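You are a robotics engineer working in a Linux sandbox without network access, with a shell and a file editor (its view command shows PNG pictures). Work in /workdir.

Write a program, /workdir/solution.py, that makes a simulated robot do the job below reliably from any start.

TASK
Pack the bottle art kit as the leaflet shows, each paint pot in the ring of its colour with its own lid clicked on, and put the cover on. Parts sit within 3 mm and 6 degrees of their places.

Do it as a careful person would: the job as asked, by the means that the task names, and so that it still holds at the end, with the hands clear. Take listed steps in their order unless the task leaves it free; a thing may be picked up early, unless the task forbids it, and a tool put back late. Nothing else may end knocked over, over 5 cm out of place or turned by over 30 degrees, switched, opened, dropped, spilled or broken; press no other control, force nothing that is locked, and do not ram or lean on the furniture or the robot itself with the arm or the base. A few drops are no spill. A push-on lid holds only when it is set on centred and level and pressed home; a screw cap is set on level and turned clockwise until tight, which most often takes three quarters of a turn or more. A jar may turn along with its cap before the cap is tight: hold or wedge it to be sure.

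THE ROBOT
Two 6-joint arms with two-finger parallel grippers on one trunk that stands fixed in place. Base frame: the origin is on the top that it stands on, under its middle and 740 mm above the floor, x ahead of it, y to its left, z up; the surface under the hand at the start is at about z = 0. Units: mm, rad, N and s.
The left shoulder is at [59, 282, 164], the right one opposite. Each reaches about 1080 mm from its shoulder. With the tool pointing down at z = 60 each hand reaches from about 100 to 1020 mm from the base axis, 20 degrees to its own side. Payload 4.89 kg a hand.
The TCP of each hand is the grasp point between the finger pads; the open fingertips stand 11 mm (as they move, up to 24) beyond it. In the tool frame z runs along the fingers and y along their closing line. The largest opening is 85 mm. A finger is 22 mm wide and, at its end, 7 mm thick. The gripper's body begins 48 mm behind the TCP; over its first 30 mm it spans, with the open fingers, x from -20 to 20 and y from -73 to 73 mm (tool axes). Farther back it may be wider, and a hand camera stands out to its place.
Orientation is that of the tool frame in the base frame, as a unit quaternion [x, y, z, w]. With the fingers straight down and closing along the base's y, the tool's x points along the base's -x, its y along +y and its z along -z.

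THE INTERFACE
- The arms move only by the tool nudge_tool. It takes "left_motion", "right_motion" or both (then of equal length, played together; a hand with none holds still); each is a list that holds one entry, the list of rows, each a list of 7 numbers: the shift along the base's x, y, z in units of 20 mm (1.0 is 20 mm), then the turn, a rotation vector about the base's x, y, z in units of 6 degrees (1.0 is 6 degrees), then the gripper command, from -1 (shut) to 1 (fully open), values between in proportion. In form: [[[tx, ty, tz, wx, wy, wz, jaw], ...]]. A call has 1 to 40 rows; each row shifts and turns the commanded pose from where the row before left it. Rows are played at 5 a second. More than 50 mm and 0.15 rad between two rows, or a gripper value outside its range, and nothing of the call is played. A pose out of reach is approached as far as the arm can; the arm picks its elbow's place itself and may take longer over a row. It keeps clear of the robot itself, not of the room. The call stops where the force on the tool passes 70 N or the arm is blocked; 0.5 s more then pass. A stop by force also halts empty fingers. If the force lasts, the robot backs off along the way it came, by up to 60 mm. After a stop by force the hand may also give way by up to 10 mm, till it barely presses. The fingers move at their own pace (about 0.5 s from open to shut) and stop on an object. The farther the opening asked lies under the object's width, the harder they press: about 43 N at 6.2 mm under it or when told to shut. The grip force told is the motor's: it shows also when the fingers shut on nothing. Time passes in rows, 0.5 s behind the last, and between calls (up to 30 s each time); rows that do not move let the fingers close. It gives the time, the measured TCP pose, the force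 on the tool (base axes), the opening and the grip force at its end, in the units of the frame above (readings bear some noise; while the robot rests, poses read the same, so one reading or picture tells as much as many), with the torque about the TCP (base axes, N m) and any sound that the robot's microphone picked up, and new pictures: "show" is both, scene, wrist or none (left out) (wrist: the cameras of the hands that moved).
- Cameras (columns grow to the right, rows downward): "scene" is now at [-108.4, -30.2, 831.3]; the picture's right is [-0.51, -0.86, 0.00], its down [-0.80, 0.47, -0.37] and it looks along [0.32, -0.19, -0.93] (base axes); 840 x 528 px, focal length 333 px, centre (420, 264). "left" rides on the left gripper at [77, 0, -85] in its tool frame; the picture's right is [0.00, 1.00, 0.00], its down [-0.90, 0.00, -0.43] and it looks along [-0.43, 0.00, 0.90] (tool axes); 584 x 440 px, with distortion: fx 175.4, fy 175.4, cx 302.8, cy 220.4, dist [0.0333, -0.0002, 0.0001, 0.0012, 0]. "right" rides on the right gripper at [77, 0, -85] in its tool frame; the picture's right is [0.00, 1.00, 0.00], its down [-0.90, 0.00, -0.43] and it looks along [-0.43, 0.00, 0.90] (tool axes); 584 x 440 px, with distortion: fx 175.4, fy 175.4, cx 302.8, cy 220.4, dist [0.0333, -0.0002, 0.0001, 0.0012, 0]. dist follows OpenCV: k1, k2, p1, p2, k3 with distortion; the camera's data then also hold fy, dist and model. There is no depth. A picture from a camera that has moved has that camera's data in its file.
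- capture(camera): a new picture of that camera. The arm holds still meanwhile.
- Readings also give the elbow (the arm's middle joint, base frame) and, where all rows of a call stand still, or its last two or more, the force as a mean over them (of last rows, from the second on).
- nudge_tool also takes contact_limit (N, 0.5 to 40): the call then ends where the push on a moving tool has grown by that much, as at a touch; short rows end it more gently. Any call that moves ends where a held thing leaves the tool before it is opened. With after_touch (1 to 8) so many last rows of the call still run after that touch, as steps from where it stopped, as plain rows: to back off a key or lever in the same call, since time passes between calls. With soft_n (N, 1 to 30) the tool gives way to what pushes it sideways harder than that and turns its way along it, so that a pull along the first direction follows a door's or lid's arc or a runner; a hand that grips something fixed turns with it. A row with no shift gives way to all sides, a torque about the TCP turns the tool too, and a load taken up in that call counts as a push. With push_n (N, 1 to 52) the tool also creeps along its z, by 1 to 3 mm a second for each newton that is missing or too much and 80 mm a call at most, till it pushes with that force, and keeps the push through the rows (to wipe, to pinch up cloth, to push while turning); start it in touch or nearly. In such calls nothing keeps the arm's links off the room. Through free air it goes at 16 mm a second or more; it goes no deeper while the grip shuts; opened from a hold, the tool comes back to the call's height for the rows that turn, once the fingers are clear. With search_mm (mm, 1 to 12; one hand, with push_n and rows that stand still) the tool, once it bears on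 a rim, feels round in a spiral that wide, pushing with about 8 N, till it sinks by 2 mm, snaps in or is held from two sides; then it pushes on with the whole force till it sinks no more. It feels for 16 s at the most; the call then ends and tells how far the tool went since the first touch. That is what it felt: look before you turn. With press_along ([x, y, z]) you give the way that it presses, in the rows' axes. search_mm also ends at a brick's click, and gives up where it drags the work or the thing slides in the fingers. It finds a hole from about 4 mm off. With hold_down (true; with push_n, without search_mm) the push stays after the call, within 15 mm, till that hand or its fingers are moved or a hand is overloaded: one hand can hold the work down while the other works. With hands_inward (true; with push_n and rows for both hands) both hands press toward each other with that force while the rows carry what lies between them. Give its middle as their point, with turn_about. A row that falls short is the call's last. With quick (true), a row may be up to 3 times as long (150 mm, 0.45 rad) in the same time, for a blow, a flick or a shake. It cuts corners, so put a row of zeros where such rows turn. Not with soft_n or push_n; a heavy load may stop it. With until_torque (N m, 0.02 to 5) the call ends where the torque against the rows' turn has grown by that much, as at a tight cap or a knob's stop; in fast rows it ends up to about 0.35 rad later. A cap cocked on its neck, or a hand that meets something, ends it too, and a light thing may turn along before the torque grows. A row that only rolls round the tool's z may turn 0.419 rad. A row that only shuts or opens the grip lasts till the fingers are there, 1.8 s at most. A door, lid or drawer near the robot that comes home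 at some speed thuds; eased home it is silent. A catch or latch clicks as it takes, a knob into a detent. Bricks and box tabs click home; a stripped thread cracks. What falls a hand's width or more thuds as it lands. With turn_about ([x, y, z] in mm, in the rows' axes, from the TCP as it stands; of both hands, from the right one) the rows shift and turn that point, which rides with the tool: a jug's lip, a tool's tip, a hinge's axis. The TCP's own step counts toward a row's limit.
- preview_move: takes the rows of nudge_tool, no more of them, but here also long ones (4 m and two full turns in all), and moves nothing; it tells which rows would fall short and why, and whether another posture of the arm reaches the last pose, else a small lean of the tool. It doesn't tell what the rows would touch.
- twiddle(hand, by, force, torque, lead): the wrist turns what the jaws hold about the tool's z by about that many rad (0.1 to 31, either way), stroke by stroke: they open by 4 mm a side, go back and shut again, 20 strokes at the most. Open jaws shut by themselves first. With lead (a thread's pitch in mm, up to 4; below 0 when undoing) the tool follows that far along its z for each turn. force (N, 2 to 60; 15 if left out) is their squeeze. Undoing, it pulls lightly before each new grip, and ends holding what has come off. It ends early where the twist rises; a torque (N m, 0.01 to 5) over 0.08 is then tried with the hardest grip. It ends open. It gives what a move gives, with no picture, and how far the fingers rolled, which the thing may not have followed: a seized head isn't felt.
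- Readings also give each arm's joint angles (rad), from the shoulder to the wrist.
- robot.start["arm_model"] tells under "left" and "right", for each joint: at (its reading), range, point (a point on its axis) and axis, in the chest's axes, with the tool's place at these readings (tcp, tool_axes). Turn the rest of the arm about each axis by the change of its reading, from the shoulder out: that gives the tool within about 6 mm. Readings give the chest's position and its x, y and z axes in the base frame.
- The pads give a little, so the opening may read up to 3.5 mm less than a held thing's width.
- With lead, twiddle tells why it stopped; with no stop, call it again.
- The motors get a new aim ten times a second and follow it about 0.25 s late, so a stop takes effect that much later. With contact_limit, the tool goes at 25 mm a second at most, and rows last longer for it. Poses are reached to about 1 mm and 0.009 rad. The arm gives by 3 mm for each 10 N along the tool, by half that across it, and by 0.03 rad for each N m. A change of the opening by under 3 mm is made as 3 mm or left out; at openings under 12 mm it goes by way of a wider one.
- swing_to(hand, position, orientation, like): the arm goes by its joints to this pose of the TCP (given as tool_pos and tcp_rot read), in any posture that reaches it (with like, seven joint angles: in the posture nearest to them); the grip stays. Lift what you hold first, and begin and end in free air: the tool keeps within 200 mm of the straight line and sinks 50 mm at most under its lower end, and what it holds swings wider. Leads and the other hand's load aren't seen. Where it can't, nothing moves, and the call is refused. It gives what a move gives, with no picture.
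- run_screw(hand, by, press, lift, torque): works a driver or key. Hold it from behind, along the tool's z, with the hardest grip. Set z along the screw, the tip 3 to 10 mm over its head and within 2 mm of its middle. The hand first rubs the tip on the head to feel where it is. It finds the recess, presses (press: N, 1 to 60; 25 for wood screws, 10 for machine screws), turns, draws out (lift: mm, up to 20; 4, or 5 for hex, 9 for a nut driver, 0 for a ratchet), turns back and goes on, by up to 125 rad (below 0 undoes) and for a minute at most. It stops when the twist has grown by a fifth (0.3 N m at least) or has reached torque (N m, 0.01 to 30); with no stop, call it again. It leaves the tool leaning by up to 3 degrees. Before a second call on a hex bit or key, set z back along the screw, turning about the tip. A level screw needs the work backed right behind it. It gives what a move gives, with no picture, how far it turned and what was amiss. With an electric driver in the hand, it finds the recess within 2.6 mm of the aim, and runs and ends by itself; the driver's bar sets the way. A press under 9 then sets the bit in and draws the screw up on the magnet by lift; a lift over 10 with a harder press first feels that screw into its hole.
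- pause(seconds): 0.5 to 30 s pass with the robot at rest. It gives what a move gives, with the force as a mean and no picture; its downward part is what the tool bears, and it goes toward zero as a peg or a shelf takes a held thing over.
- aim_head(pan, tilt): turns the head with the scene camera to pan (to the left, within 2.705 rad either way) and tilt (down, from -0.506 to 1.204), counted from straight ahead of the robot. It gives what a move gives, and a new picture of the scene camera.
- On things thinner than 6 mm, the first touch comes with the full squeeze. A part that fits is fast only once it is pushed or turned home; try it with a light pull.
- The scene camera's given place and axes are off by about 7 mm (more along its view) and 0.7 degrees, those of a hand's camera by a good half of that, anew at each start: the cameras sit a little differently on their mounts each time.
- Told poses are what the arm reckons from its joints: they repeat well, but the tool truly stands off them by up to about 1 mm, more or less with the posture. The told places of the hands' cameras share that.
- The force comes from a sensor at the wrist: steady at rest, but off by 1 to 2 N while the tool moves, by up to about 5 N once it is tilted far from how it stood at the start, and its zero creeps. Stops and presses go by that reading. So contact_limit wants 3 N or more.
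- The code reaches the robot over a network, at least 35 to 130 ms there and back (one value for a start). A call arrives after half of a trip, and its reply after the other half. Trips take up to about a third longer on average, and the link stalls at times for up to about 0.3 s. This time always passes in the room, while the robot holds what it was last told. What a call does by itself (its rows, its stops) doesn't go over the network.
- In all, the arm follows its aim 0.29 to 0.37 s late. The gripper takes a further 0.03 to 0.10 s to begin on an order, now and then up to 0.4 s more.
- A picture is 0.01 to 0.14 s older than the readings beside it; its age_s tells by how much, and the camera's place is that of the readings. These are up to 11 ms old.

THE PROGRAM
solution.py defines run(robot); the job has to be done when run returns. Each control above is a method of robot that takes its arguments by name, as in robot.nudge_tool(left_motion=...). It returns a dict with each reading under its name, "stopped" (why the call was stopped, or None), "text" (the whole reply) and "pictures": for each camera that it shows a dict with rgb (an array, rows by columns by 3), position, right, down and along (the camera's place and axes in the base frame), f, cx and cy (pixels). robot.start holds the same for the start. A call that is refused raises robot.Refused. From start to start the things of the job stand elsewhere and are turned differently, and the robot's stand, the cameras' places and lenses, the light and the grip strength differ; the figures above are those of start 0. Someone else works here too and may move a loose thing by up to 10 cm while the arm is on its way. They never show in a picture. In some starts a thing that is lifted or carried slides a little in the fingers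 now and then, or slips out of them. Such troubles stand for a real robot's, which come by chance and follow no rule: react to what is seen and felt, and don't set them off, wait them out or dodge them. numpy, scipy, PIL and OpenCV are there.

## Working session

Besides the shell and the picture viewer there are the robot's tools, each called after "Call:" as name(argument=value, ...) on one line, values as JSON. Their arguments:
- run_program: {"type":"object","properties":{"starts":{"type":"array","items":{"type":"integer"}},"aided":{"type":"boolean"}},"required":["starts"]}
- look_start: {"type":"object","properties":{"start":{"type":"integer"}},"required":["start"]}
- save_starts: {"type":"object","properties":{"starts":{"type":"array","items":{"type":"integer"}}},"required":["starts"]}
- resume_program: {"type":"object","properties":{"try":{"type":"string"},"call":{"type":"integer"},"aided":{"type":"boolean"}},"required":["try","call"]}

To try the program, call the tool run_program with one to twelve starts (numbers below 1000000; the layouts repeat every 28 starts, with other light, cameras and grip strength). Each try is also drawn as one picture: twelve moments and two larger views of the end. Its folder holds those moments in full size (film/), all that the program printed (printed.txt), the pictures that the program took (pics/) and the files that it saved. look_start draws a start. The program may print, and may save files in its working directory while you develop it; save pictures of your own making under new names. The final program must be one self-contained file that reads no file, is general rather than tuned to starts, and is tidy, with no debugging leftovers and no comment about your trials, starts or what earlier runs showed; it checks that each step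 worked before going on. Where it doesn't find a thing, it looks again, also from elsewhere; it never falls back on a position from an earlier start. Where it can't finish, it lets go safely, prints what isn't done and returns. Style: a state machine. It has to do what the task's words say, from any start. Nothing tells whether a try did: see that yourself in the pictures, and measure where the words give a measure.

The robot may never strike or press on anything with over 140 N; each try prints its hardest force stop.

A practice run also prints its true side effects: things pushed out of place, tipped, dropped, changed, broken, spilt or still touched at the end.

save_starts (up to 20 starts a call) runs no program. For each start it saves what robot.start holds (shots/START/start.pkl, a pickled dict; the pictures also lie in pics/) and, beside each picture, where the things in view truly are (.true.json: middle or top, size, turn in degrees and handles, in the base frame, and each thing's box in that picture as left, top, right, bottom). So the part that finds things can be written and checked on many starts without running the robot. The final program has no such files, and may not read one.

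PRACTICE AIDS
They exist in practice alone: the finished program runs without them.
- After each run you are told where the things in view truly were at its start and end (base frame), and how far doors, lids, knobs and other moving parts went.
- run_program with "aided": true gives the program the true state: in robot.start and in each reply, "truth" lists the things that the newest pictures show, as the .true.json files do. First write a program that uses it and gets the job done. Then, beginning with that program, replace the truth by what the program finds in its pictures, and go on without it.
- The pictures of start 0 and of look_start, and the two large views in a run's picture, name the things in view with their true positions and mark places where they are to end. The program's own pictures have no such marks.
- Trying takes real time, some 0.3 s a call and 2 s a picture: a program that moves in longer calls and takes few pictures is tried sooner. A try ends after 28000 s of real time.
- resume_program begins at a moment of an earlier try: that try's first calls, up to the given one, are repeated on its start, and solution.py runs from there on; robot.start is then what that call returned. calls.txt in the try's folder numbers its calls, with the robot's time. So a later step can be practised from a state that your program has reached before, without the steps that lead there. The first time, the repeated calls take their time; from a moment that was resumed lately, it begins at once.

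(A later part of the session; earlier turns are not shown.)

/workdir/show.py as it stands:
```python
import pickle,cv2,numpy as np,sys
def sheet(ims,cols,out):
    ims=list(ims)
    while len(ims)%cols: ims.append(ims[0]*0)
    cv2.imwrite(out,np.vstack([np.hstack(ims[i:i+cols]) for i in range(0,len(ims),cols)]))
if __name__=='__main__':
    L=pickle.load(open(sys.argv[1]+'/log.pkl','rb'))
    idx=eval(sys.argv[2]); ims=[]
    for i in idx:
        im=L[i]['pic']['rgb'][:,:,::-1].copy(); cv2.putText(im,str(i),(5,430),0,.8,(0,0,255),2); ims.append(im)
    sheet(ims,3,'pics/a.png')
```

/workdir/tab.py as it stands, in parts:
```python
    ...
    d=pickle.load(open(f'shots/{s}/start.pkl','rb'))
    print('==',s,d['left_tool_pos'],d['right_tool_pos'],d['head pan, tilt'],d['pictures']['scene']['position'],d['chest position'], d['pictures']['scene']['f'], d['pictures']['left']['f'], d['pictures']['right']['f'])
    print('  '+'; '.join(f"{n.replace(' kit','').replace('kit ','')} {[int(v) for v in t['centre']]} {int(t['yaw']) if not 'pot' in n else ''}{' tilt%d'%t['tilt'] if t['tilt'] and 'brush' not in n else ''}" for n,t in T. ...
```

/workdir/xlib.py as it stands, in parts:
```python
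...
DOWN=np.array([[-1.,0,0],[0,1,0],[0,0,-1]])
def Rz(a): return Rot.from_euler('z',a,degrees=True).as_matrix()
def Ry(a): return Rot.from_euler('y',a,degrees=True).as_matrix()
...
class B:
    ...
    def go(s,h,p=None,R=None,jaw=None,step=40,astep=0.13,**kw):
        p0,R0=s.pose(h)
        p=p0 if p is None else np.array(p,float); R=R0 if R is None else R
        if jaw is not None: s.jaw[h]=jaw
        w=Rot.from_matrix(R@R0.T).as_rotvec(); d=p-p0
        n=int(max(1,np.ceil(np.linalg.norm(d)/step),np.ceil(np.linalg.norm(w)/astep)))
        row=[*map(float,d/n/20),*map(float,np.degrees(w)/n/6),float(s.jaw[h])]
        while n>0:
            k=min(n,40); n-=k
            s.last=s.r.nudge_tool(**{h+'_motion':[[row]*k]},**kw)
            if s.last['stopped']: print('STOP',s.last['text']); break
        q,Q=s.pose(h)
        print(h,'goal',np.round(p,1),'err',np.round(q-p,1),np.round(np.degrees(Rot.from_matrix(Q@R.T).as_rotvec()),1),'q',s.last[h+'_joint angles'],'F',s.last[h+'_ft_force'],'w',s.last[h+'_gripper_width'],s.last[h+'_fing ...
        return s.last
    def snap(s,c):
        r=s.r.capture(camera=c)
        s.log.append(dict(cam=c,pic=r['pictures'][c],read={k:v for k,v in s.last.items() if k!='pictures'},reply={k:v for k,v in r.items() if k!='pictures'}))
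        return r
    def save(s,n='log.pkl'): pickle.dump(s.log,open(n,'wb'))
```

View /workdir/pics/a.png

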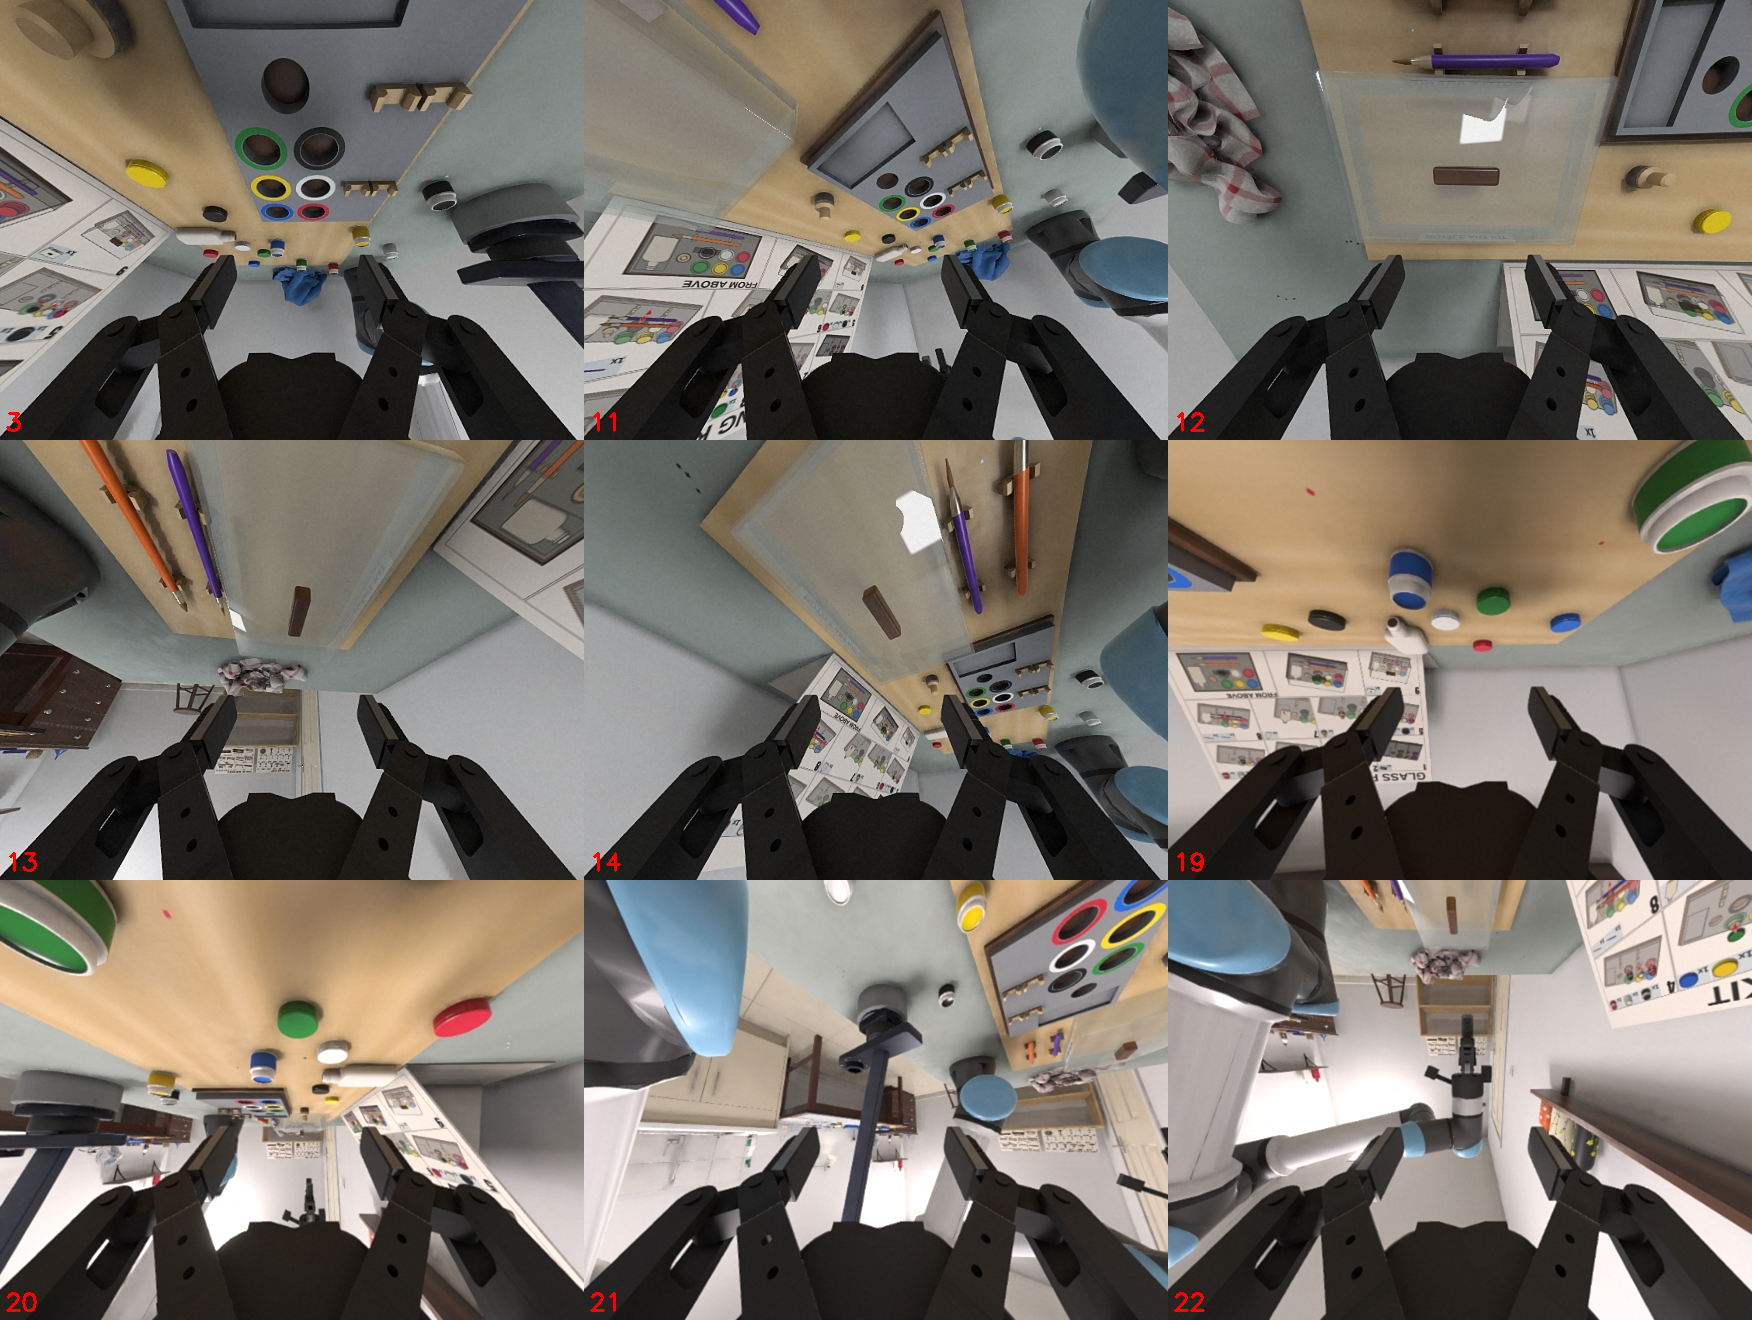

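```bash
cd /workdir; cat > vis0.py <<'E'
import numpy as np, cv2, pickle
from scipy.spatial.transform import Rotation as Rot
from scipy.optimize import least_squares
from scipy.ndimage import map_coordinates, gaussian_filter1d
class View:
    def __init__(s,pic,fix=np.zeros(6)):
        s.rgb=pic['rgb']; s.img=s.rgb.astype(np.float32)
        s.R0=Rot.from_matrix(np.column_stack([pic['right'],pic['down'],pic['along']])).as_matrix(); s.p0=np.array(pic['position'],float)
        s.f=pic['f']; s.c=np.array([pic['cx'],pic['cy']]); s.k=np.array(pic.get('dist',np.zeros(5)))
        s.set(fix)
    def set(s,fix):
        s.p=s.p0+s.R0@fix[:3]; s.R=s.R0@Rot.from_rotvec(fix[3:6]).as_matrix()
    def proj(s,P):
        q=(np.asarray(P,float)-s.p)@s.R; z=np.maximum(q[...,2],1e-3); x=q[...,0]/z; y=q[...,1]/z
        r=np.minimum(x*x+y*y,20); k1,k2,p1,p2,k3=s.k; g=1+r*(k1+r*(k2+r*k3))
        return np.stack([x*g+2*p1*x*y+p2*(r+2*x*x),y*g+p1*(r+2*y*y)+2*p2*x*y],-1)*s.f+s.c
    def ray(s,uv):
        uv=np.asarray(uv,float); K=np.array([[s.f,0,s.c[0]],[0,s.f,s.c[1]],[0,0,1]])
        n=cv2.undistortPointsIter(uv.reshape(-1,1,2),K,s.k,None,None,(3,30,1e-9)).reshape(uv.shape)
        return np.concatenate([n,np.ones(n.shape[:-1]+(1,))],-1)@s.R.T
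    def onz(s,uv,z):
        d=s.ray(uv); return s.p+d*((z-s.p[2])/d[...,2:3])
    def sample(s,uv):
        uv=np.asarray(uv,np.float32); sh=uv.shape[:-1]
        u=uv.reshape(sh[0],-1,2)
        return cv2.remap(s.img,u,None,cv2.INTER_CUBIC,borderValue=0).reshape(sh+(3,))
    def edges(s,P,P2,reach):
        a=s.proj(P); t=s.proj(P2)-a; n=np.stack([t[:,1],-t[:,0]],1); n/=np.linalg.norm(n,axis=1,keepdims=True)
        o=np.arange(-reach-1,reach+1.01,.25)
        c=s.sample(a[:,None]+n[:,None]*o[None,:,None])
        g=np.linalg.norm(gaussian_filter1d(c,2,axis=1,order=1),axis=2)*4
        i=g[:,4:-4].argmax(1)+4; r=np.arange(len(i)); l,m,h=g[r,i-1],g[r,i],g[r,i+1]
        d=o[i]+.25*np.clip((l-h)/(2*(l-2*m+h)-1e-9),-1,1)
        e=a+n*d[:,None]
        ok=(m>=l)&(m>=h)&(m>6)&(e[:,0]>3)&(e[:,0]<580)&(e[:,1]>3)&(e[:,1]<250)
        return e,n,ok
def circ(c,r,n=40,ph=0):
    a=np.arange(n)*2*np.pi/n+ph
    return np.array(c)+r*np.stack([np.cos(a),np.sin(a),0*a],1)
E
cat > met1.py <<'E'
from vis0 import *
L=pickle.load(open('runs/005_start2/log.pkl','rb'))
def W(P): P=np.asarray(P,float); return np.stack([262+P[...,1],-128-P[...,0],P[...,2]],-1)
out={}
for idx in ([0,1,2,3,4,5,6,7,8,9,10],[15,16,17,18]):
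    V=[View(L[i]['pic']) for i in idx]
    x=np.r_[np.zeros(6),[-95,52,-47.5,52,0,52,-95,5,-47.5,5,0,5],30,21,0,0,0]
    def model(x,ph=0): return W(np.concatenate([circ([x[6+2*k],x[7+2*k],x[18]],x[19],40,ph) for k in range(6)]))
    def setv(x):
        for v in V: v.set(x[:6]); v.f=175.4+x[20]; v.c=np.array([302.8,220.4])+x[21:23]
    # coarse by blobs
    obs=[]
    for v in V:
        hsv=cv2.cvtColor(v.rgb,cv2.COLOR_RGB2HSV).astype(int); o=[]
        for k,h in ((0,108),(1,26),(2,63),(3,176)):
            m=(np.abs((hsv[...,0]-h+90)%180-90)<(5 if k==1 else 10))&(hsv[...,1]>(170 if k==1 else 90))
            yy,xx=np.nonzero(m); P=v.onz(np.stack([xx,yy],1),30); c=W([x[6+2*k],x[7+2*k],30])
            P=P[np.linalg.norm(P-c,axis=1)<33]
            f=least_squares(lambda q:np.linalg.norm(P[:,:2]-q,axis=1)-18,c[:2],loss='soft_l1').x
            o.append(v.proj(np.r_[f,30]))
        obs.append(np.array(o))
    def res0(y):
        xx=x.copy(); xx[:6]=y[:6]; xx[18]=y[6]; xx[6:18]+=np.tile(y[7:9],6); setv(xx)
        return np.r_[np.concatenate([(v.proj(W(np.c_[xx[6:14].reshape(4,2),[xx[18]]*4]))-o).ravel() for v,o in zip(V,obs)]),y[:3]/4,y[3:6]/.01]
    y=least_squares(res0,np.r_[np.zeros(6),30,0,0],loss='soft_l1').x
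    x[:6]=y[:6]; x[18]=y[6]; x[6:18]+=np.tile(y[7:9],6)
    for it,(reach,wi) in enumerate(((3,100),(2,100),(1.5,100),(1.5,100),(1.5,.01),(1.5,.01))):
        setv(x); E=[v.edges(model(x),model(x,.01),reach) for v in V]
        def res(x,sp=False):
            setv(x); M=model(x)
            r=[(((v.proj(M)-e)*n).sum(1))[ok] for v,(e,n,ok) in zip(V,E)]
            return r if sp else np.r_[np.concatenate(r),x[:3]/4,x[3:6]/.01,x[20:]*wi]
        x=least_squares(res,x,loss='soft_l1',f_scale=.3,x_scale='jac').x
        if it in(3,5):
            print(x[:3].round(2),np.degrees(x[3:6]).round(2),x[6:18].round(2),x[18:].round(2)); print([round(float(np.sqrt(np.median(r**2))),2) for r in res(x,True)])
        if it==3: out[L[idx[0]]['cam']]=x[:6].copy()
pickle.dump(out,open('fix5.pkl','wb'))
E
python3 met1.py
```

```text
[ 3.87 -3.64 -2.5 ] [-0.61  0.27 -0.02] [-95.52  50.23 -48.61  50.29  -1.66  50.35 -95.46   4.32 -48.53   4.37
  -1.58   4.42] [31.91 20.44  0.   -0.   -0.  ]
[0.1, 0.11, 0.12, 0.13, 0.15, 0.11, 0.1, 0.09, 0.13, 0.14, 0.1]
[ 3.82 -3.79 -2.14] [-0.61  0.16 -0.03] [-95.21  50.1  -48.52  50.16  -1.79  50.23 -95.17   4.4  -48.45   4.45
  -1.71   4.5 ] [31.87 20.35  0.53 -0.41  0.08]
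[0.11, 0.1, 0.11, 0.13, 0.15, 0.1, 0.09, 0.08, 0.12, 0.14, 0.09]
[3.42 1.72 4.65] [-0.09  0.22  0.21] [-94.82  50.96 -48.13  50.86  -1.49  50.75 -94.84   5.22 -48.2    5.19
  -1.63   5.12] [25.88 20.27 -0.    0.    0.  ]
[0.13, 0.14, 0.12, 0.12]
[3.56 1.41 6.96] [0.43 0.23 0.2 ] [-96.85  51.78 -48.73  51.7   -0.6   51.61 -96.86   4.63 -48.79   4.59
  -0.74   4.52] [22.68 20.9  -4.33  0.04 -2.08]
[0.12, 0.12, 0.14, 0.12]
```

```bash
cd /workdir; cat > ortho.py <<'E'
from vis0 import *
def ortho(v,o,ex,ey,xr,yr,s,grid=10):
    xs=np.arange(xr[0],xr[1],1/s); ys=np.arange(yr[1],yr[0],-1/s)
    P=np.array(o,float)+xs[None,:,None]*np.array(ex)+ys[:,None,None]*np.array(ey)
    im=np.clip(v.sample(v.proj(P))*1.3,0,255).astype(np.uint8)[:,:,::-1].copy()
    ov=im.copy()
    for x in range(int(np.ceil(xr[0]/grid))*grid,int(xr[1]),grid):
        u=int(round((x-xr[0])*s)); cv2.line(ov,(u,0),(u,im.shape[0]),(255,255,0),1)
        if x%(2*grid)==0: cv2.putText(im,str(x),(u+1,12),0,.4,(0,255,255),1); cv2.putText(ov,str(x),(u+1,12),0,.4,(0,255,255),1)
    for y in range(int(np.ceil(yr[0]/grid))*grid,int(yr[1]),grid):
        u=int(round((yr[1]-y)*s)); cv2.line(ov,(0,u),(im.shape[1],u),(255,255,0),1)
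        if y%(2*grid)==0 or grid<10: cv2.putText(im,str(y),(1,u-1),0,.4,(0,255,255),1); cv2.putText(ov,str(y),(1,u-1),0,.4,(0,255,255),1)
    return cv2.addWeighted(im,.75,ov,.25,0)
E
python3 - <<'E'
from ortho import *
L=pickle.load(open('runs/005_start2/log.pkl','rb')); F=pickle.load(open('fix5.pkl','rb'))
V=[View(l['pic'],F[l['cam']]) for l in L]
a=ortho(V[4],[262,-128,31.9],[0,-1,0],[1,0,0],(-135,135),(-90,90),5)
b=ortho(V[3],[262,-128,0],[1,0,0],[0,0,1],(-90,0),(20,55),10,5)
b=ortho(V[3],[262,-128-46,0],[1,0,0],[0,0,1],(-90,0),(20,55),15,5)
cv2.imwrite('pics/a.png',np.vstack([a,b]))
E
```

```text
(no output)
```

View /workdir/pics/a.png

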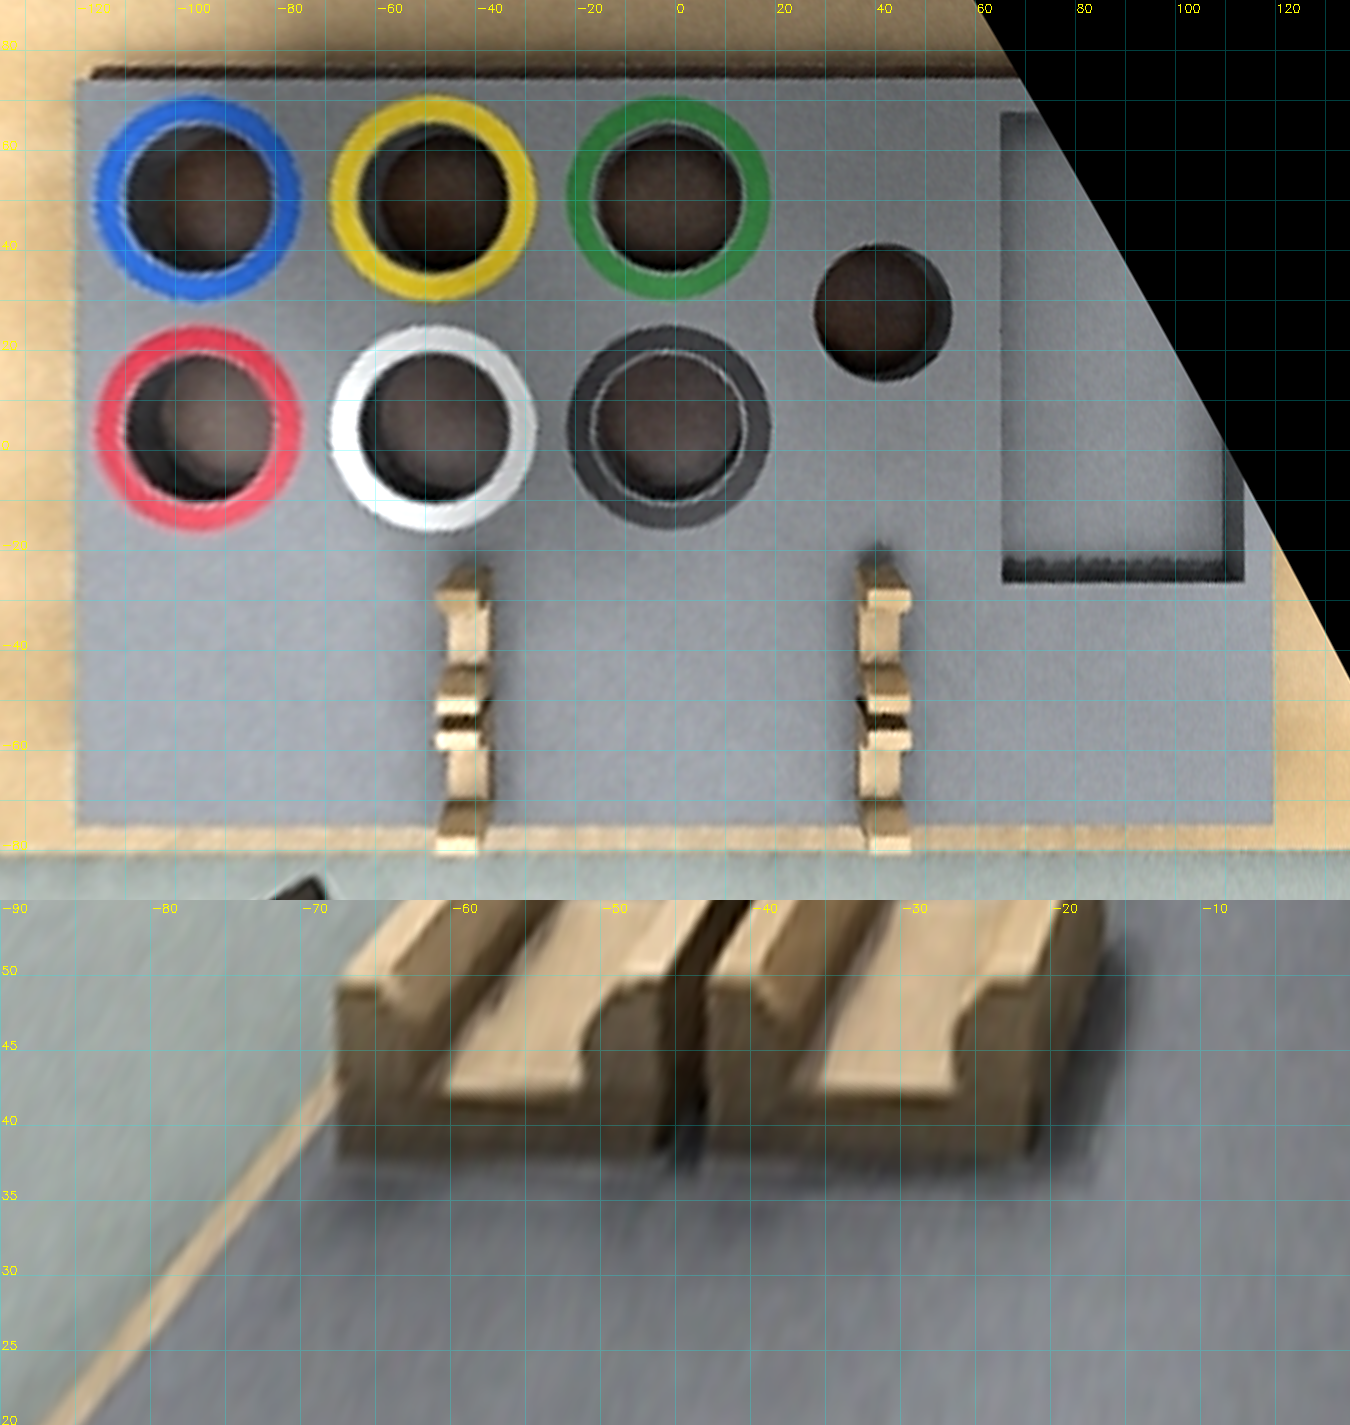

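```bash
cd /workdir; cat > met2.py <<'E'
from ortho import *
L=pickle.load(open('runs/005_start2/log.pkl','rb')); F=pickle.load(open('fix5.pkl','rb'))
def W(P): P=np.asarray(P,float); return np.stack([262+P[...,1],-128-P[...,0],P[...,2]],-1)
idx=[0,1,2,3,4,5,6,7,8,9,10]
V=[View(L[i]['pic'],F['right']) for i in idx]
def rect(x0,x1,y0,y1,z,n,ph,m=.1):
    t=np.linspace(m,1-m,n)+ph*.1; c=np.array([[x0,y0,z],[x1,y0,z],[x1,y1,z],[x0,y1,z],[x0,y0,z]])
    return np.concatenate([c[i]+t[:,None]*(c[i+1]-c[i]) for i in range(4)])
p0=dict(x0=-95.3,dx=47,y0=50.5,dy=46,r=20.5,zr=0,hx=41.7,hy=27.7,hr=13.7,px0=65.5,px1=113.8,py0=-26.3,py1=67.7,fy=75,wr=14.7)
K=list(p0)
def model(x,ph=0):
    p=dict(zip(K,x)); z=31.9
    C=[[p['x0']+i*p['dx'],p['y0']-j*p['dy'],z+p['zr']] for j in(0,1) for i in range(3)]
    return W(np.concatenate([circ(c,p['r'],30,ph) for c in C]+[circ(C[4],p['wr'],30,ph),circ([p['hx'],p['hy'],z],p['hr'],30,ph),rect(p['px0'],p['px1'],p['py0'],p['py1'],z,10,ph),rect(-120,120,-p['fy'],p['fy'],z,20,ph,.03)]))
x=np.r_[list(p0.values()),np.tile(F['right'],len(V))]; n=len(K)
for reach in (2,1.5,1.2,1.2):
    for i,v in enumerate(V): v.set(x[n+6*i:n+6*i+6])
    E=[v.edges(model(x[:n]),model(x[:n],.01),reach) for v in V]
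    def res(x):
        M=model(x[:n]); r=[]
        for i,(v,(e,nn,ok)) in enumerate(zip(V,E)):
            v.set(x[n+6*i:n+6*i+6]); r.append((((v.proj(M)-e)*nn).sum(1))[ok])
        return np.concatenate(r)
    x=least_squares(res,x,loss='cauchy',f_scale=.2,x_scale='jac',max_nfev=25).x
print(dict(zip(K,x[:n].round(2).tolist())),np.median(abs(res(x))))
X=x[n:].reshape(-1,6).copy(); X[:,3:]=np.degrees(X[:,3:]); print(X.round(2))
res(x)
# cradle tops, base
ims=[]
for z in (42,43,44):
    ims.append(np.hstack([ortho(V[i],[262,-128,z],[0,-1,0],[1,0,0],(x0-12,x0+12),(-75,-15),7,5) for x0 in(-40,40) for i in (0,4,5,9)]))
cv2.imwrite('pics/a.png',np.vstack(ims))
# leaflet
L=pickle.load(open('runs/004_start2/log.pkl','rb'))
v=View(L[8]['pic'],F['right'])
def uv(px,py): return [583-(px/4-.375),439-(230+py/4-.375)]
src=np.array([uv(853,93),uv(1418,93),uv(1473,535),uv(801,533)])
d=v.ray(src)@v.R; H=cv2.getPerspectiveTransform(np.float32([[-126,81],[126,81],[126,-81],[-126,-81]]),np.float32(d[:,:2]/d[:,2:]))
class T:
    def proj(s,P):
        q=np.concatenate([P[...,:2],P[...,:1]*0+1],-1)@H.T; q=q/q[...,2:]
        return v.proj(v.p+q@v.R.T)
    sample=v.sample
cv2.imwrite('pics/b.png',ortho(T(),[0,0,0],[1,0,0],[0,1,0],(-135,135),(-90,90),5.5))
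E
python3 met2.py
```

```text
{'x0': -95.01, 'dx': 47.01, 'y0': 51.02, 'dy': 46.01, 'r': 20.48, 'zr': 0.21, 'hx': 42.03, 'hy': 28.0, 'hr': 13.87, 'px0': 65.61, 'px1': 114.37, 'py0': -26.24, 'py1': 68.29, 'fy': 74.91, 'wr': 15.21} 0.07869593212226322
[[ 3.9  -2.56 -2.81 -0.5   0.08 -0.01]
 [ 3.67 -2.87 -2.02 -0.53  0.13  0.01]
 [ 3.6  -2.87 -3.02 -0.35  0.1   0.01]
 [ 2.79 -3.57 -3.22 -0.55  0.33  0.14]
 [ 3.77 -3.84 -2.99 -0.54  0.19  0.07]
 [ 4.74 -4.03 -3.41 -0.58  0.18  0.05]
 [ 4.09 -2.49 -2.73 -0.24  0.16  0.04]
 [ 3.25 -2.81 -3.22 -0.43  0.18  0.01]
 [ 4.56 -2.25 -2.48 -0.47  0.1  -0.04]
 [ 4.92 -2.97 -2.94 -0.64  0.21 -0.02]
 [ 4.51 -2.23 -2.74 -0.49  0.07 -0.05]]
```

View /workdir/pics/a.png

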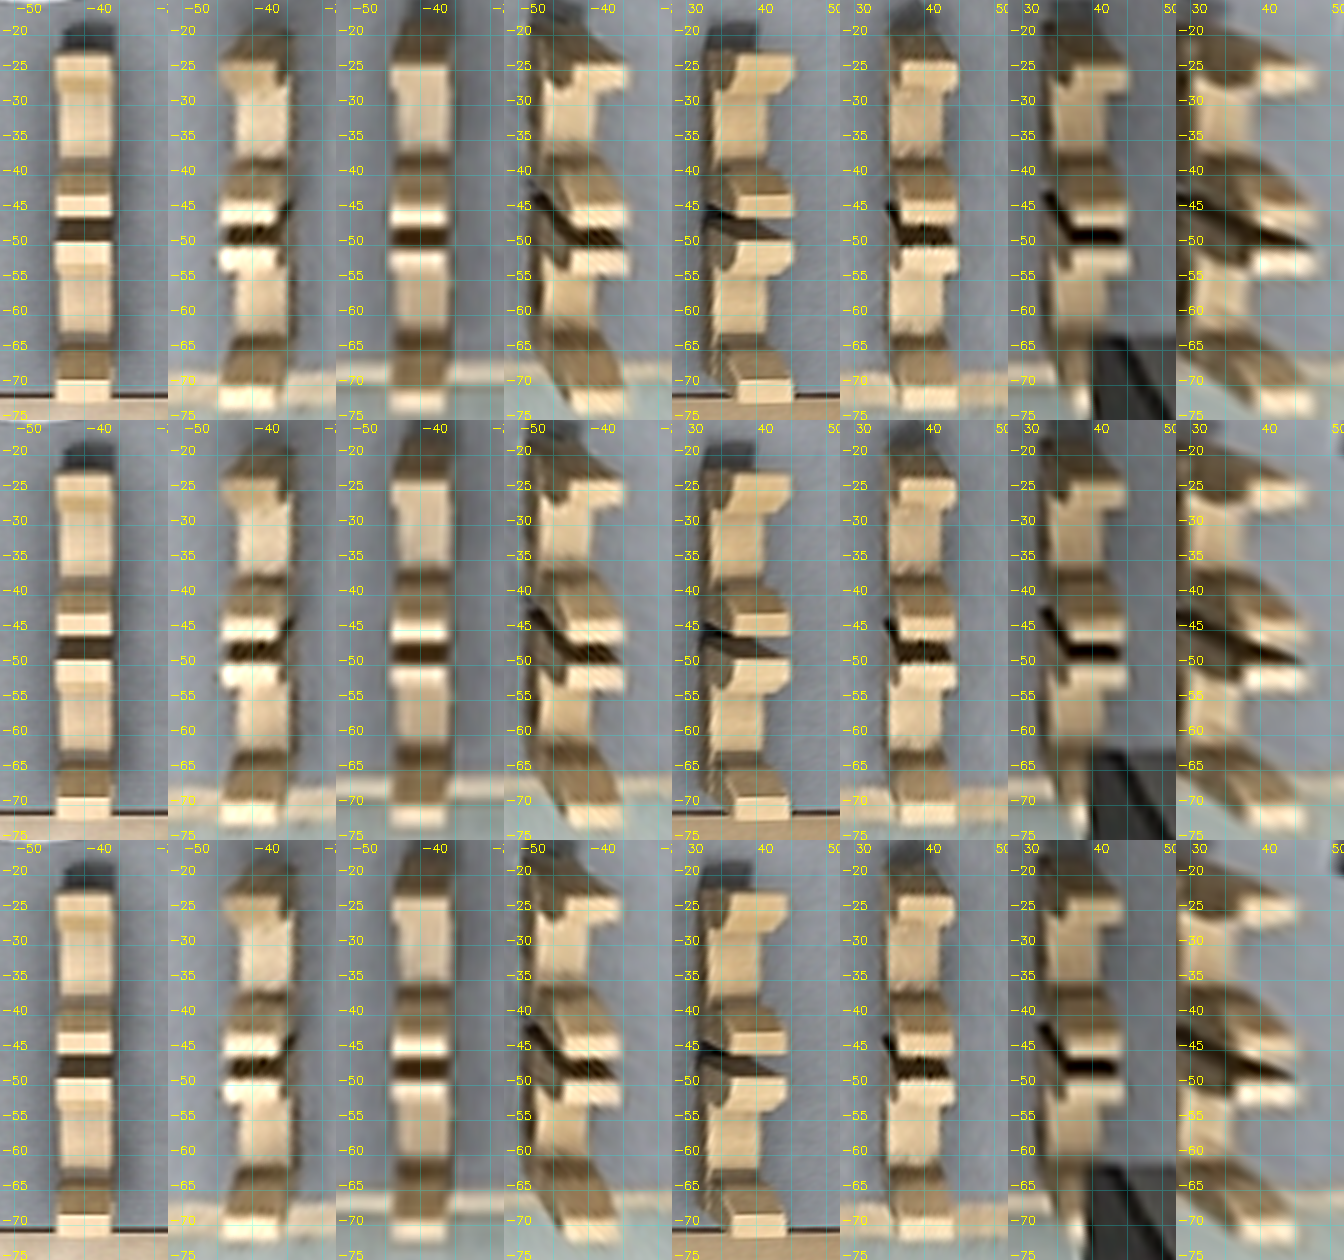

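View /workdir/pics/b.png

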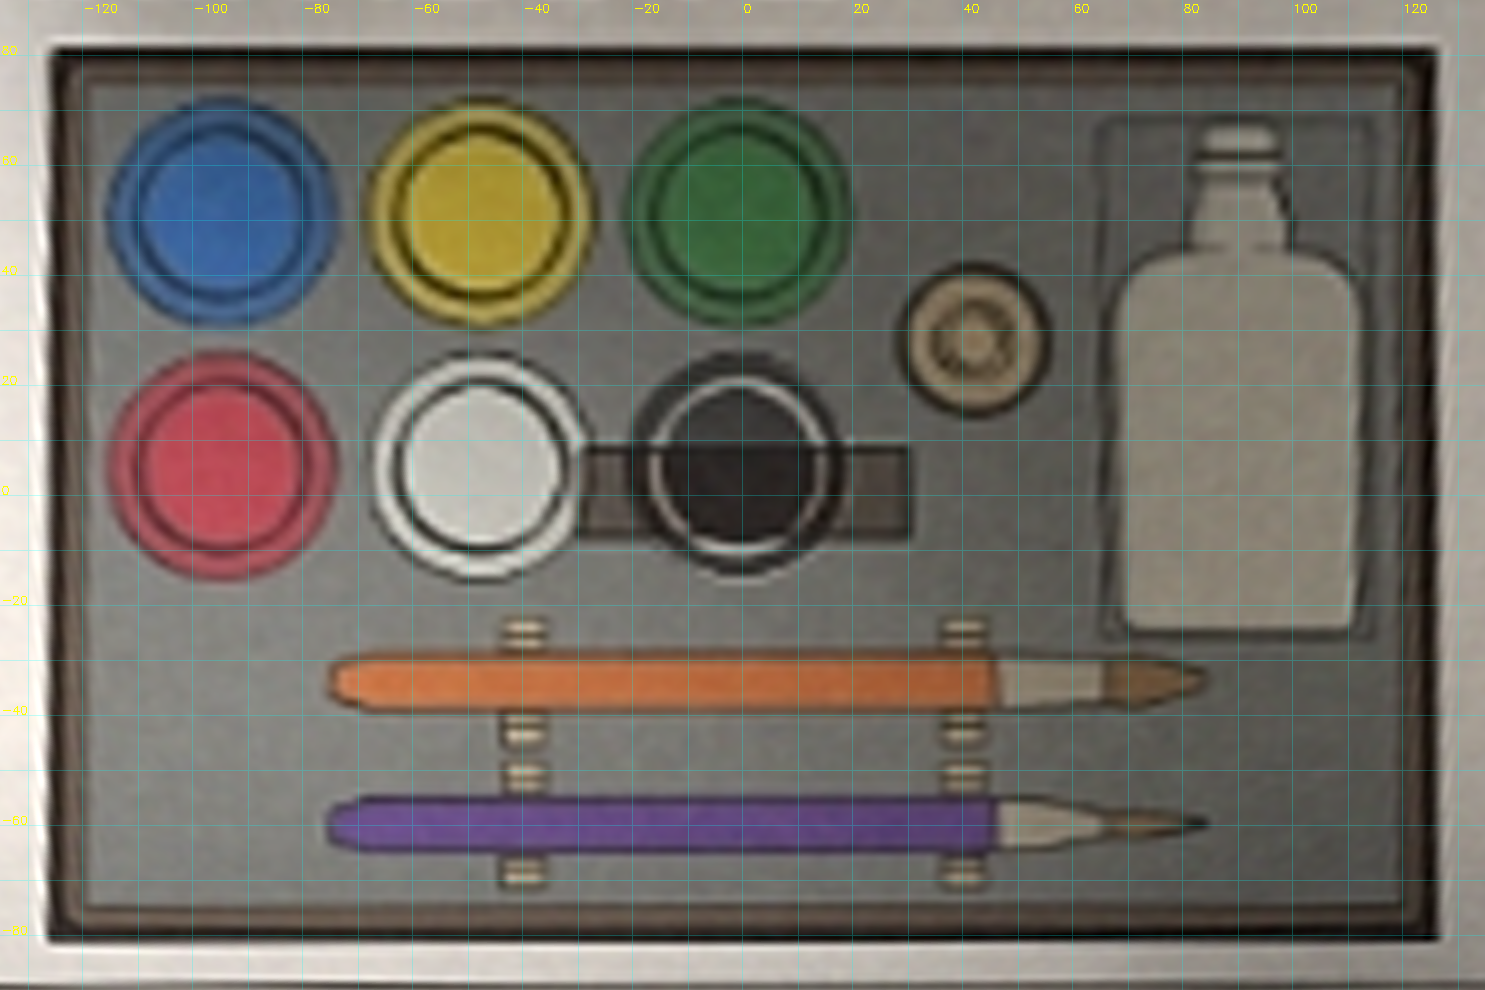

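```bash
cd /workdir; sed -i "s/        print(h,'goal'/        LOG(h,'goal'/; s/print('STOP',s.last\['text'\])/LOG('STOP',s.last['stopped'])/" xlib.py; cat >> xlib.py <<'E'
def LOG(*a):
    with open('log.txt','a') as f: print(*a,file=f)
CAM=np.array([77,0,-85.])
def view(b,h,target,yaw,tilt,dist):
    R=Rz(yaw)@Ry(-(tilt-10))@DOWN
    d=Rz(yaw)@np.array([np.sin(np.radians(tilt)),0,-np.cos(np.radians(tilt))])
    p=np.array(target)-d*dist-R@CAM
    b.go(h,[p[0],p[1],max(p[2],130)],R); b.go(h,p,R); b.snap(h); b.go(h,[p[0],p[1],max(p[2],130)],R)
def still(b,h,jaw,n=3,**kw):
    b.jaw[h]=jaw
    b.last=b.r.nudge_tool(**{h+'_motion':[[[0,0,0,0,0,0,float(jaw)]]*n]},**kw)
    LOG('still',jaw,brief(b,h)); return b.last
def brief(b,h):
    r=b.last
    return f"t {r['clock']} p {r[h+'_tool_pos']} F {r[h+'_ft_force']} M {r[h+'_wrist_torque']} w {r[h+'_gripper_width']} g {r[h+'_finger_force']} "+str({k:v for k,v in r.items() if not k.startswith(('left','right','chest','head','text','truth','pictures','clock'))})
def J(w): return 2*w/85-1
E
cat > body.py <<'E'
def run(robot):
    b=B(robot)
    b.go('left',[450,500,300],DOWN)
    h='right'
    c=[285,-100,30]
    for yaw,tilt,dist in [(0,10,170),(90,45,170),(150,10,170),(-60,10,170),(0,45,170)]:
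        view(b,h,c,yaw,tilt,dist)
    b.go(h,[400,100,200],DOWN)
    view(b,h,[332,113,24],20,72,95)
    view(b,h,[441,-84,14],0,55,90)
    view(b,h,[382,-194,29],60,65,100)
    view(b,h,[449,68,19],90,70,130)
    view(b,h,[449,68,19],0,0,120)
    view(b,h,[449,68,19],0,70,130)
    b.go(h,[400,-200,200],DOWN)
    view(b,h,[373,-406,70],-90,60,150)
    b.go(h,[400,-300,200],DOWN)
    view(b,h,[373,-406,70],0,50,130)
    b.go(h,[260,80,100],DOWN)
    for w in (85,60,46,30,15,0):
        b.go(h,[260,80,42],DOWN,jaw=J(w)); still(b,h,J(w))
        b.snap(h)
        b.go(h,[260,80,10],DOWN,step=2,contact_limit=4); LOG('touch',w,brief(b,h))
        if w==85: LOG(b.last['text'])
        still(b,h,J(w))
    b.go(h,[260,80,100],DOWN)
    LOG(robot.preview_move(right_motion=[[[-13,0,-3,0,0,0,1]]]))
    LOG(robot.preview_move(right_motion=[[[-1,0,0,0,0,0,1],[-1,0,0,0,0,0,1]]]))
    b.save()
E
cat xlib.py body.py > solution.py
```

```text
(no output)
```

Call:
run_program(starts=[2], aided=true)

```text
start 2: the program ran to its end; ended at 108 s after 90 calls; force stops 0; side effects: none; picture: runs/006_start2/film.png
truly, at the start (base frame, mm): kit case middle [262.0, -128.0, 26.0], turned -90.0 degrees; blue kit pot middle [332.0, 113.0, 24.0], turned -46.0 degrees; yellow kit pot middle [179.0, 58.0, 24.0], turned -113.0 degrees; green kit pot middle [285.0, 245.0, 24.0], turned -173.0 degrees; red kit pot middle [194.0, 283.0, 24.0], turned 140.0 degrees; white kit pot middle [83.0, 163.0, 15.0], turned 161.0 degrees; black kit pot middle [114.0, -47.0, 15.0], turned 25.0 degrees; practice bottle middle [449.0, 68.0, 19.0], turned 88.0 degrees; sponge dauber middle [382.0, -194.0, 29.0], turned 163.0 degrees; orange kit brush middle [222.0, -398.0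, 24.0], turned -90.0 degrees; purple kit brush middle [272.0, -398.0, 24.0], turned -90.0 degrees; clear kit cover middle [373.0, -406.0, 45.0], turned 89.0 degrees; blue kit pot lid middle [418.0, 267.0, 14.0], turned -135.0 degrees; yellow kit pot lid middle [441.0, -84.0, 14.0], turned -25.0 degrees; green kit pot lid middle [372.0, 176.0, 14.0], turned -20.0 degrees; red kit pot lid middle [496.0, 175.0, 14.0], turned 163.0 degrees
truly, at the end (base frame, mm): kit case middle [262.0, -128.0, 26.0], turned -90.0 degrees; blue kit pot middle [332.0, 113.0, 24.0], turned -46.0 degrees; yellow kit pot middle [179.0, 58.0, 24.0], turned -113.0 degrees; green kit pot middle [285.0, 245.0, 24.0], turned -173.0 degrees; red kit pot middle [194.0, 283.0, 24.0], turned 140.0 degrees; white kit pot middle [83.0, 163.0, 15.0], turned 161.0 degrees; black kit pot middle [114.0, -47.0, 15.0], turned 25.0 degrees; practice bottle middle [449.0, 68.0, 19.0], turned 88.0 degrees; sponge dauber middle [382.0, -194.0, 29.0], turned 163.0 degrees; orange kit brush middle [222.0, -397.0, 24.0], turned -90.0 degrees; purple kit brush middle [272.0, -398.0, 24.0], turned -90.0 degrees; clear kit cover middle [373.0, -406.0, 45.0], turned 89.0 degrees; blue kit pot lid middle [418.0, 267.0, 14.0], turned -135.0 degrees; yellow kit pot lid middle [441.0, -84.0, 14.0], turned -25.0 degrees; green kit pot lid middle [372.0, 176.0, 14.0], turned -20.0 degrees; red kit pot lid middle [496.0, 175.0, 14.0], turned 163.0 degrees
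```

```bash
cd /workdir; d=$(ls -d runs/* | tail -1); echo $d; grep -v goal $d/log.txt | grep -v '^left' | cut -c1-700 | sed 's/.truth.*//' | head -60;  python3 show.py $d "[5,6,7,8,9,10,11,12,16]"
```

```text
runs/006_start2
STOP stopped in row 7 (left hand): the arm was blocked (forearm on something outside); the commanded pose is now the measured one
still 1.0 t 73.4 p [259.7, 80.3, 42.5] F [0.3, 0.1, 0.0] M [0.01, 0.04, 0.0] w 85.1 g 0.0 {'stopped': None, 'hardest press of base, trunk or arm so far': '49 N', 'stops so far': 1}
STOP stopped in row 15 (right hand): the force on the tool changed by as much as was asked; the commanded pose now lies on the row's line, as far along as the tool got
touch 85 t 77.0 p [259.6, 80.0, 20.0] F [-0.3, -0.8, 2.2] M [0.05, -0.06, 0.0] w 85.1 g 0.8 {'stopped': "stopped in row 15 (right hand): the force on the tool changed by as much as was asked; the commanded pose now lies on the row's line, as far along as the tool got", 'hardest press of base, trunk or arm so far': '49 N', 'stops so far': 1, 'stopped in row 15 (right hand)': "the force on the tool changed by as much as was asked; the commanded pose now lies on the row's line, as far along as the tool got"}
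clock: 77.0
right_tool_pos: [259.6, 80.0, 20.0]
right_tcp_rot: [-0.001, 1.0, -0.002, -0.001]
right_ft_force: [-0.3, -0.8, 2.2]
right_wrist_torque: [0.05, -0.06, 0.0]
right_gripper_width: 85.1
right_finger_force: 0.8
right_joint angles: [0.941, 0.394, 0.0, 2.025, 2.414, 1.571, 0.937]
right_elbow: [151.0, -284.2, 556.2]
right joints allow a turn about the tool's z of: [2.094, -4.014]
chest position: [0.0, -0.0, 164.0]
chest axes: [[1.0, 0.0, 0.0], [0.0, 1.0, 0.0], [0.0, 0.0, 1.0]]
head pan, tilt: [-0.211, 1.114]
hardest press of base, trunk or arm so far: 49 N
stops so far: 1
stopped in row 15 (right hand): the force on the tool changed by as much as was asked; the commanded pose now lies on the row's line, as far along as the tool got
still 1.0 t 78.2 p [259.6, 80.0, 20.1] F [-0.2, -1.0, 1.7] M [0.06, -0.03, 0.02] w 85.1 g 0.2 {'stopped': None, 'hardest press of base, trunk or arm so far': '49 N', 'stops so far': 1}
still 0.41176470588235303 t 80.3 p [259.3, 79.6, 42.0] F [-0.4, 0.1, 0.0] M [0.0, -0.04, -0.01] w 59.9 g 0.1 {'stopped': None, 'hardest press of base, trunk or arm so far': '49 N', 'stops so far': 1}
STOP stopped in row 9 (right hand): the force on the tool changed by as much as was asked; the commanded pose now lies on the row's line, as far along as the tool got
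touch 60 t 82.8 p [259.6, 79.9, 27.9] F [-0.4, 0.3, 0.5] M [-0.03, -0.05, 0.0] w 59.9 g 0.2 {'stopped': "stopped in row 9 (right hand): the force on the tool changed by as much as was asked; the commanded pose now lies on the row's line, as far along as the tool got", 'hardest press of base, trunk or arm so far': '49 N', 'stops so far': 1, 'stopped in row 9 (right hand)': "the force on the tool changed by as much as was asked; the commanded pose now lies on the row's line, as far along as the tool got"}
still 0.41176470588235303 t 84.0 p [259.6, 79.9, 27.9] F [0.0, 0.1, 0.4] M [0.0, -0.01, 0.01] w 59.9 g 0.0 {'stopped': None, 'hardest press of base, trunk or arm so far': '49 N', 'stops so far': 1}
still 0.08235294117647052 t 86.7 p [259.9, 80.5, 41.7] F [-0.3, -0.1, -0.4] M [0.02, -0.04, 0.0] w 46.1 g 0.1 {'stopped': None, 'hardest press of base, trunk or arm so far': '49 N', 'stops so far': 1}
STOP stopped in row 8 (right hand): the force on the tool changed by as much as was asked; the commanded pose now lies on the row's line, as far along as the tool got
touch 46 t 88.9 p [259.8, 80.4, 30.4] F [-0.5, 0.6, 0.6] M [-0.09, 0.0, 0.0] w 46.1 g 0.1 {'stopped': "stopped in row 8 (right hand): the force on the tool changed by as much as was asked; the commanded pose now lies on the row's line, as far along as the tool got", 'hardest press of base, trunk or arm so far': '49 N', 'stops so far': 1, 'stopped in row 8 (right hand)': "the force on the tool changed by as much as was asked; the commanded pose now lies on the row's line, as far along as the tool got"}
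still 0.08235294117647052 t 90.2 p [259.8, 80.4, 30.4] F [-0.6, 0.2, 0.6] M [-0.04, -0.04, -0.01] w 46.4 g 0.0 {'stopped': None, 'hardest press of base, trunk or arm so far': '49 N', 'stops so far': 1}
still -0.2941176470588235 t 92.8 p [259.9, 79.8, 42.4] F [0.0, -0.7, -1.0] M [0.09, 0.01, 0.0] w 30.4 g 0.0 {'stopped': None, 'hardest press of base, trunk or arm so far': '49 N', 'stops so far': 1}
STOP stopped in row 7 (right hand): the force on the tool changed by as much as was asked; the commanded pose now lies on the row's line, as far along as the tool got
touch 30 t 94.9 p [260.2, 79.8, 32.3] F [-0.7, -0.4, 1.3] M [0.05, -0.08, 0.03] w 30.1 g 0.1 {'stopped': "stopped in row 7 (right hand): the force on the tool changed by as much as was asked; the commanded pose now lies on the row's line, as far along as the tool got", 'hardest press of base, trunk or arm so far': '49 N', 'stops so far': 1, 'stopped in row 7 (right hand)': "the force on the tool changed by as much as was asked; the commanded pose now lies on the row's line, as far along as the tool got"}
still -0.2941176470588235 t 96.2 p [260.2, 79.9, 32.3] F [-0.6, -0.1, 0.6] M [0.01, -0.07, 0.02] w 30.4 g 0.0 {'stopped': None, 'hardest press of base, trunk or arm so far': '49 N', 'stops so far': 1}
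still -0.6470588235294117 t 98.8 p [260.0, 80.0, 41.6] F [-1.0, -0.2, 0.0] M [0.03, -0.13, 0.0] w 15.1 g 0.0 {'stopped': None, 'hardest press of base, trunk or arm so far': '49 N', 'stops so far': 1}
STOP stopped in row 6 (right hand): the force on the tool changed by as much as was asked; the commanded pose now lies on the row's line, as far along as the tool got
touch 15 t 100.8 p [260.0, 79.9, 33.3] F [-0.4, -0.1, 0.6] M [-0.01, -0.06, 0.0] w 15.1 g 0.0 {'stopped': "stopped in row 6 (right hand): the force on the tool changed by as much as was asked; the commanded pose now lies on the row's line, as far along as the tool got", 'hardest press of base, trunk or arm so far': '49 N', 'stops so far': 1, 'stopped in row 6 (right hand)': "the force on the tool changed by as much as was asked; the commanded pose now lies on the row's line, as far along as the tool got"}
still -0.6470588235294117 t 102.0 p [260.0, 80.0, 33.3] F [-0.5, 0.1, 0.3] M [-0.03, -0.07, 0.01] w 15.1 g 0.1 {'stopped': None, 'hardest press of base, trunk or arm so far': '49 N', 'stops so far': 1}
still -1.0 t 104.1 p [260.0, 79.9, 41.7] F [-0.6, -0.1, -0.5] M [0.01, -0.07, -0.01] w 0.0 g 29.7 {'stopped': None, 'hardest press of base, trunk or arm so far': '49 N', 'stops so far': 1}
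STOP stopped in row 6 (right hand): the force on the tool changed by as much as was asked; the commanded pose now lies on the row's line, as far along as the tool got
touch 0 t 106.0 p [260.0, 79.7, 32.7] F [0.0, 0.3, 0.5] M [-0.05, 0.0, 0.02] w 0.0 g 30.2 {'stopped': "stopped in row 6 (right hand): the force on the tool changed by as much as was asked; the commanded pose now lies on the row's line, as far along as the tool got", 'hardest press of base, trunk or arm so far': '49 N', 'stops so far': 1, 'stopped in row 6 (right hand)': "the force on the tool changed by as much as was asked; the commanded pose now lies on the row's line, as far along as the tool got"}
still -1.0 t 107.3 p [260.0, 79.7, 32.7] F [0.2, 0.3, 0.9] M [-0.05, 0.04, 0.01] w 0.0 g 29.9 {'stopped': None, 'hardest press of base, trunk or arm so far': '49 N', 'stops so far': 1}
{'stopped': None, 'text': "right hand would fall short: row 1 (row 1: the arm would meet the robot's body; short by 32.0 mm and 0.0 rad; no clear posture reaches the last pose from here; it does with the tool turned by [-0.192, 0.192, 0.0] rad about the base axes)", 'right hand would fall short': "row 1 (row 1: the arm would meet the robot's body; short by 32.0 mm and 0.0 rad; no clear posture reaches the last pose from here; it does with the tool turned by [-0.192, 0.192, 0.0] rad about the base axes)", 
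{'stopped': None, 'text': 'every row is in reach', 'every row is in reach': '', 
```

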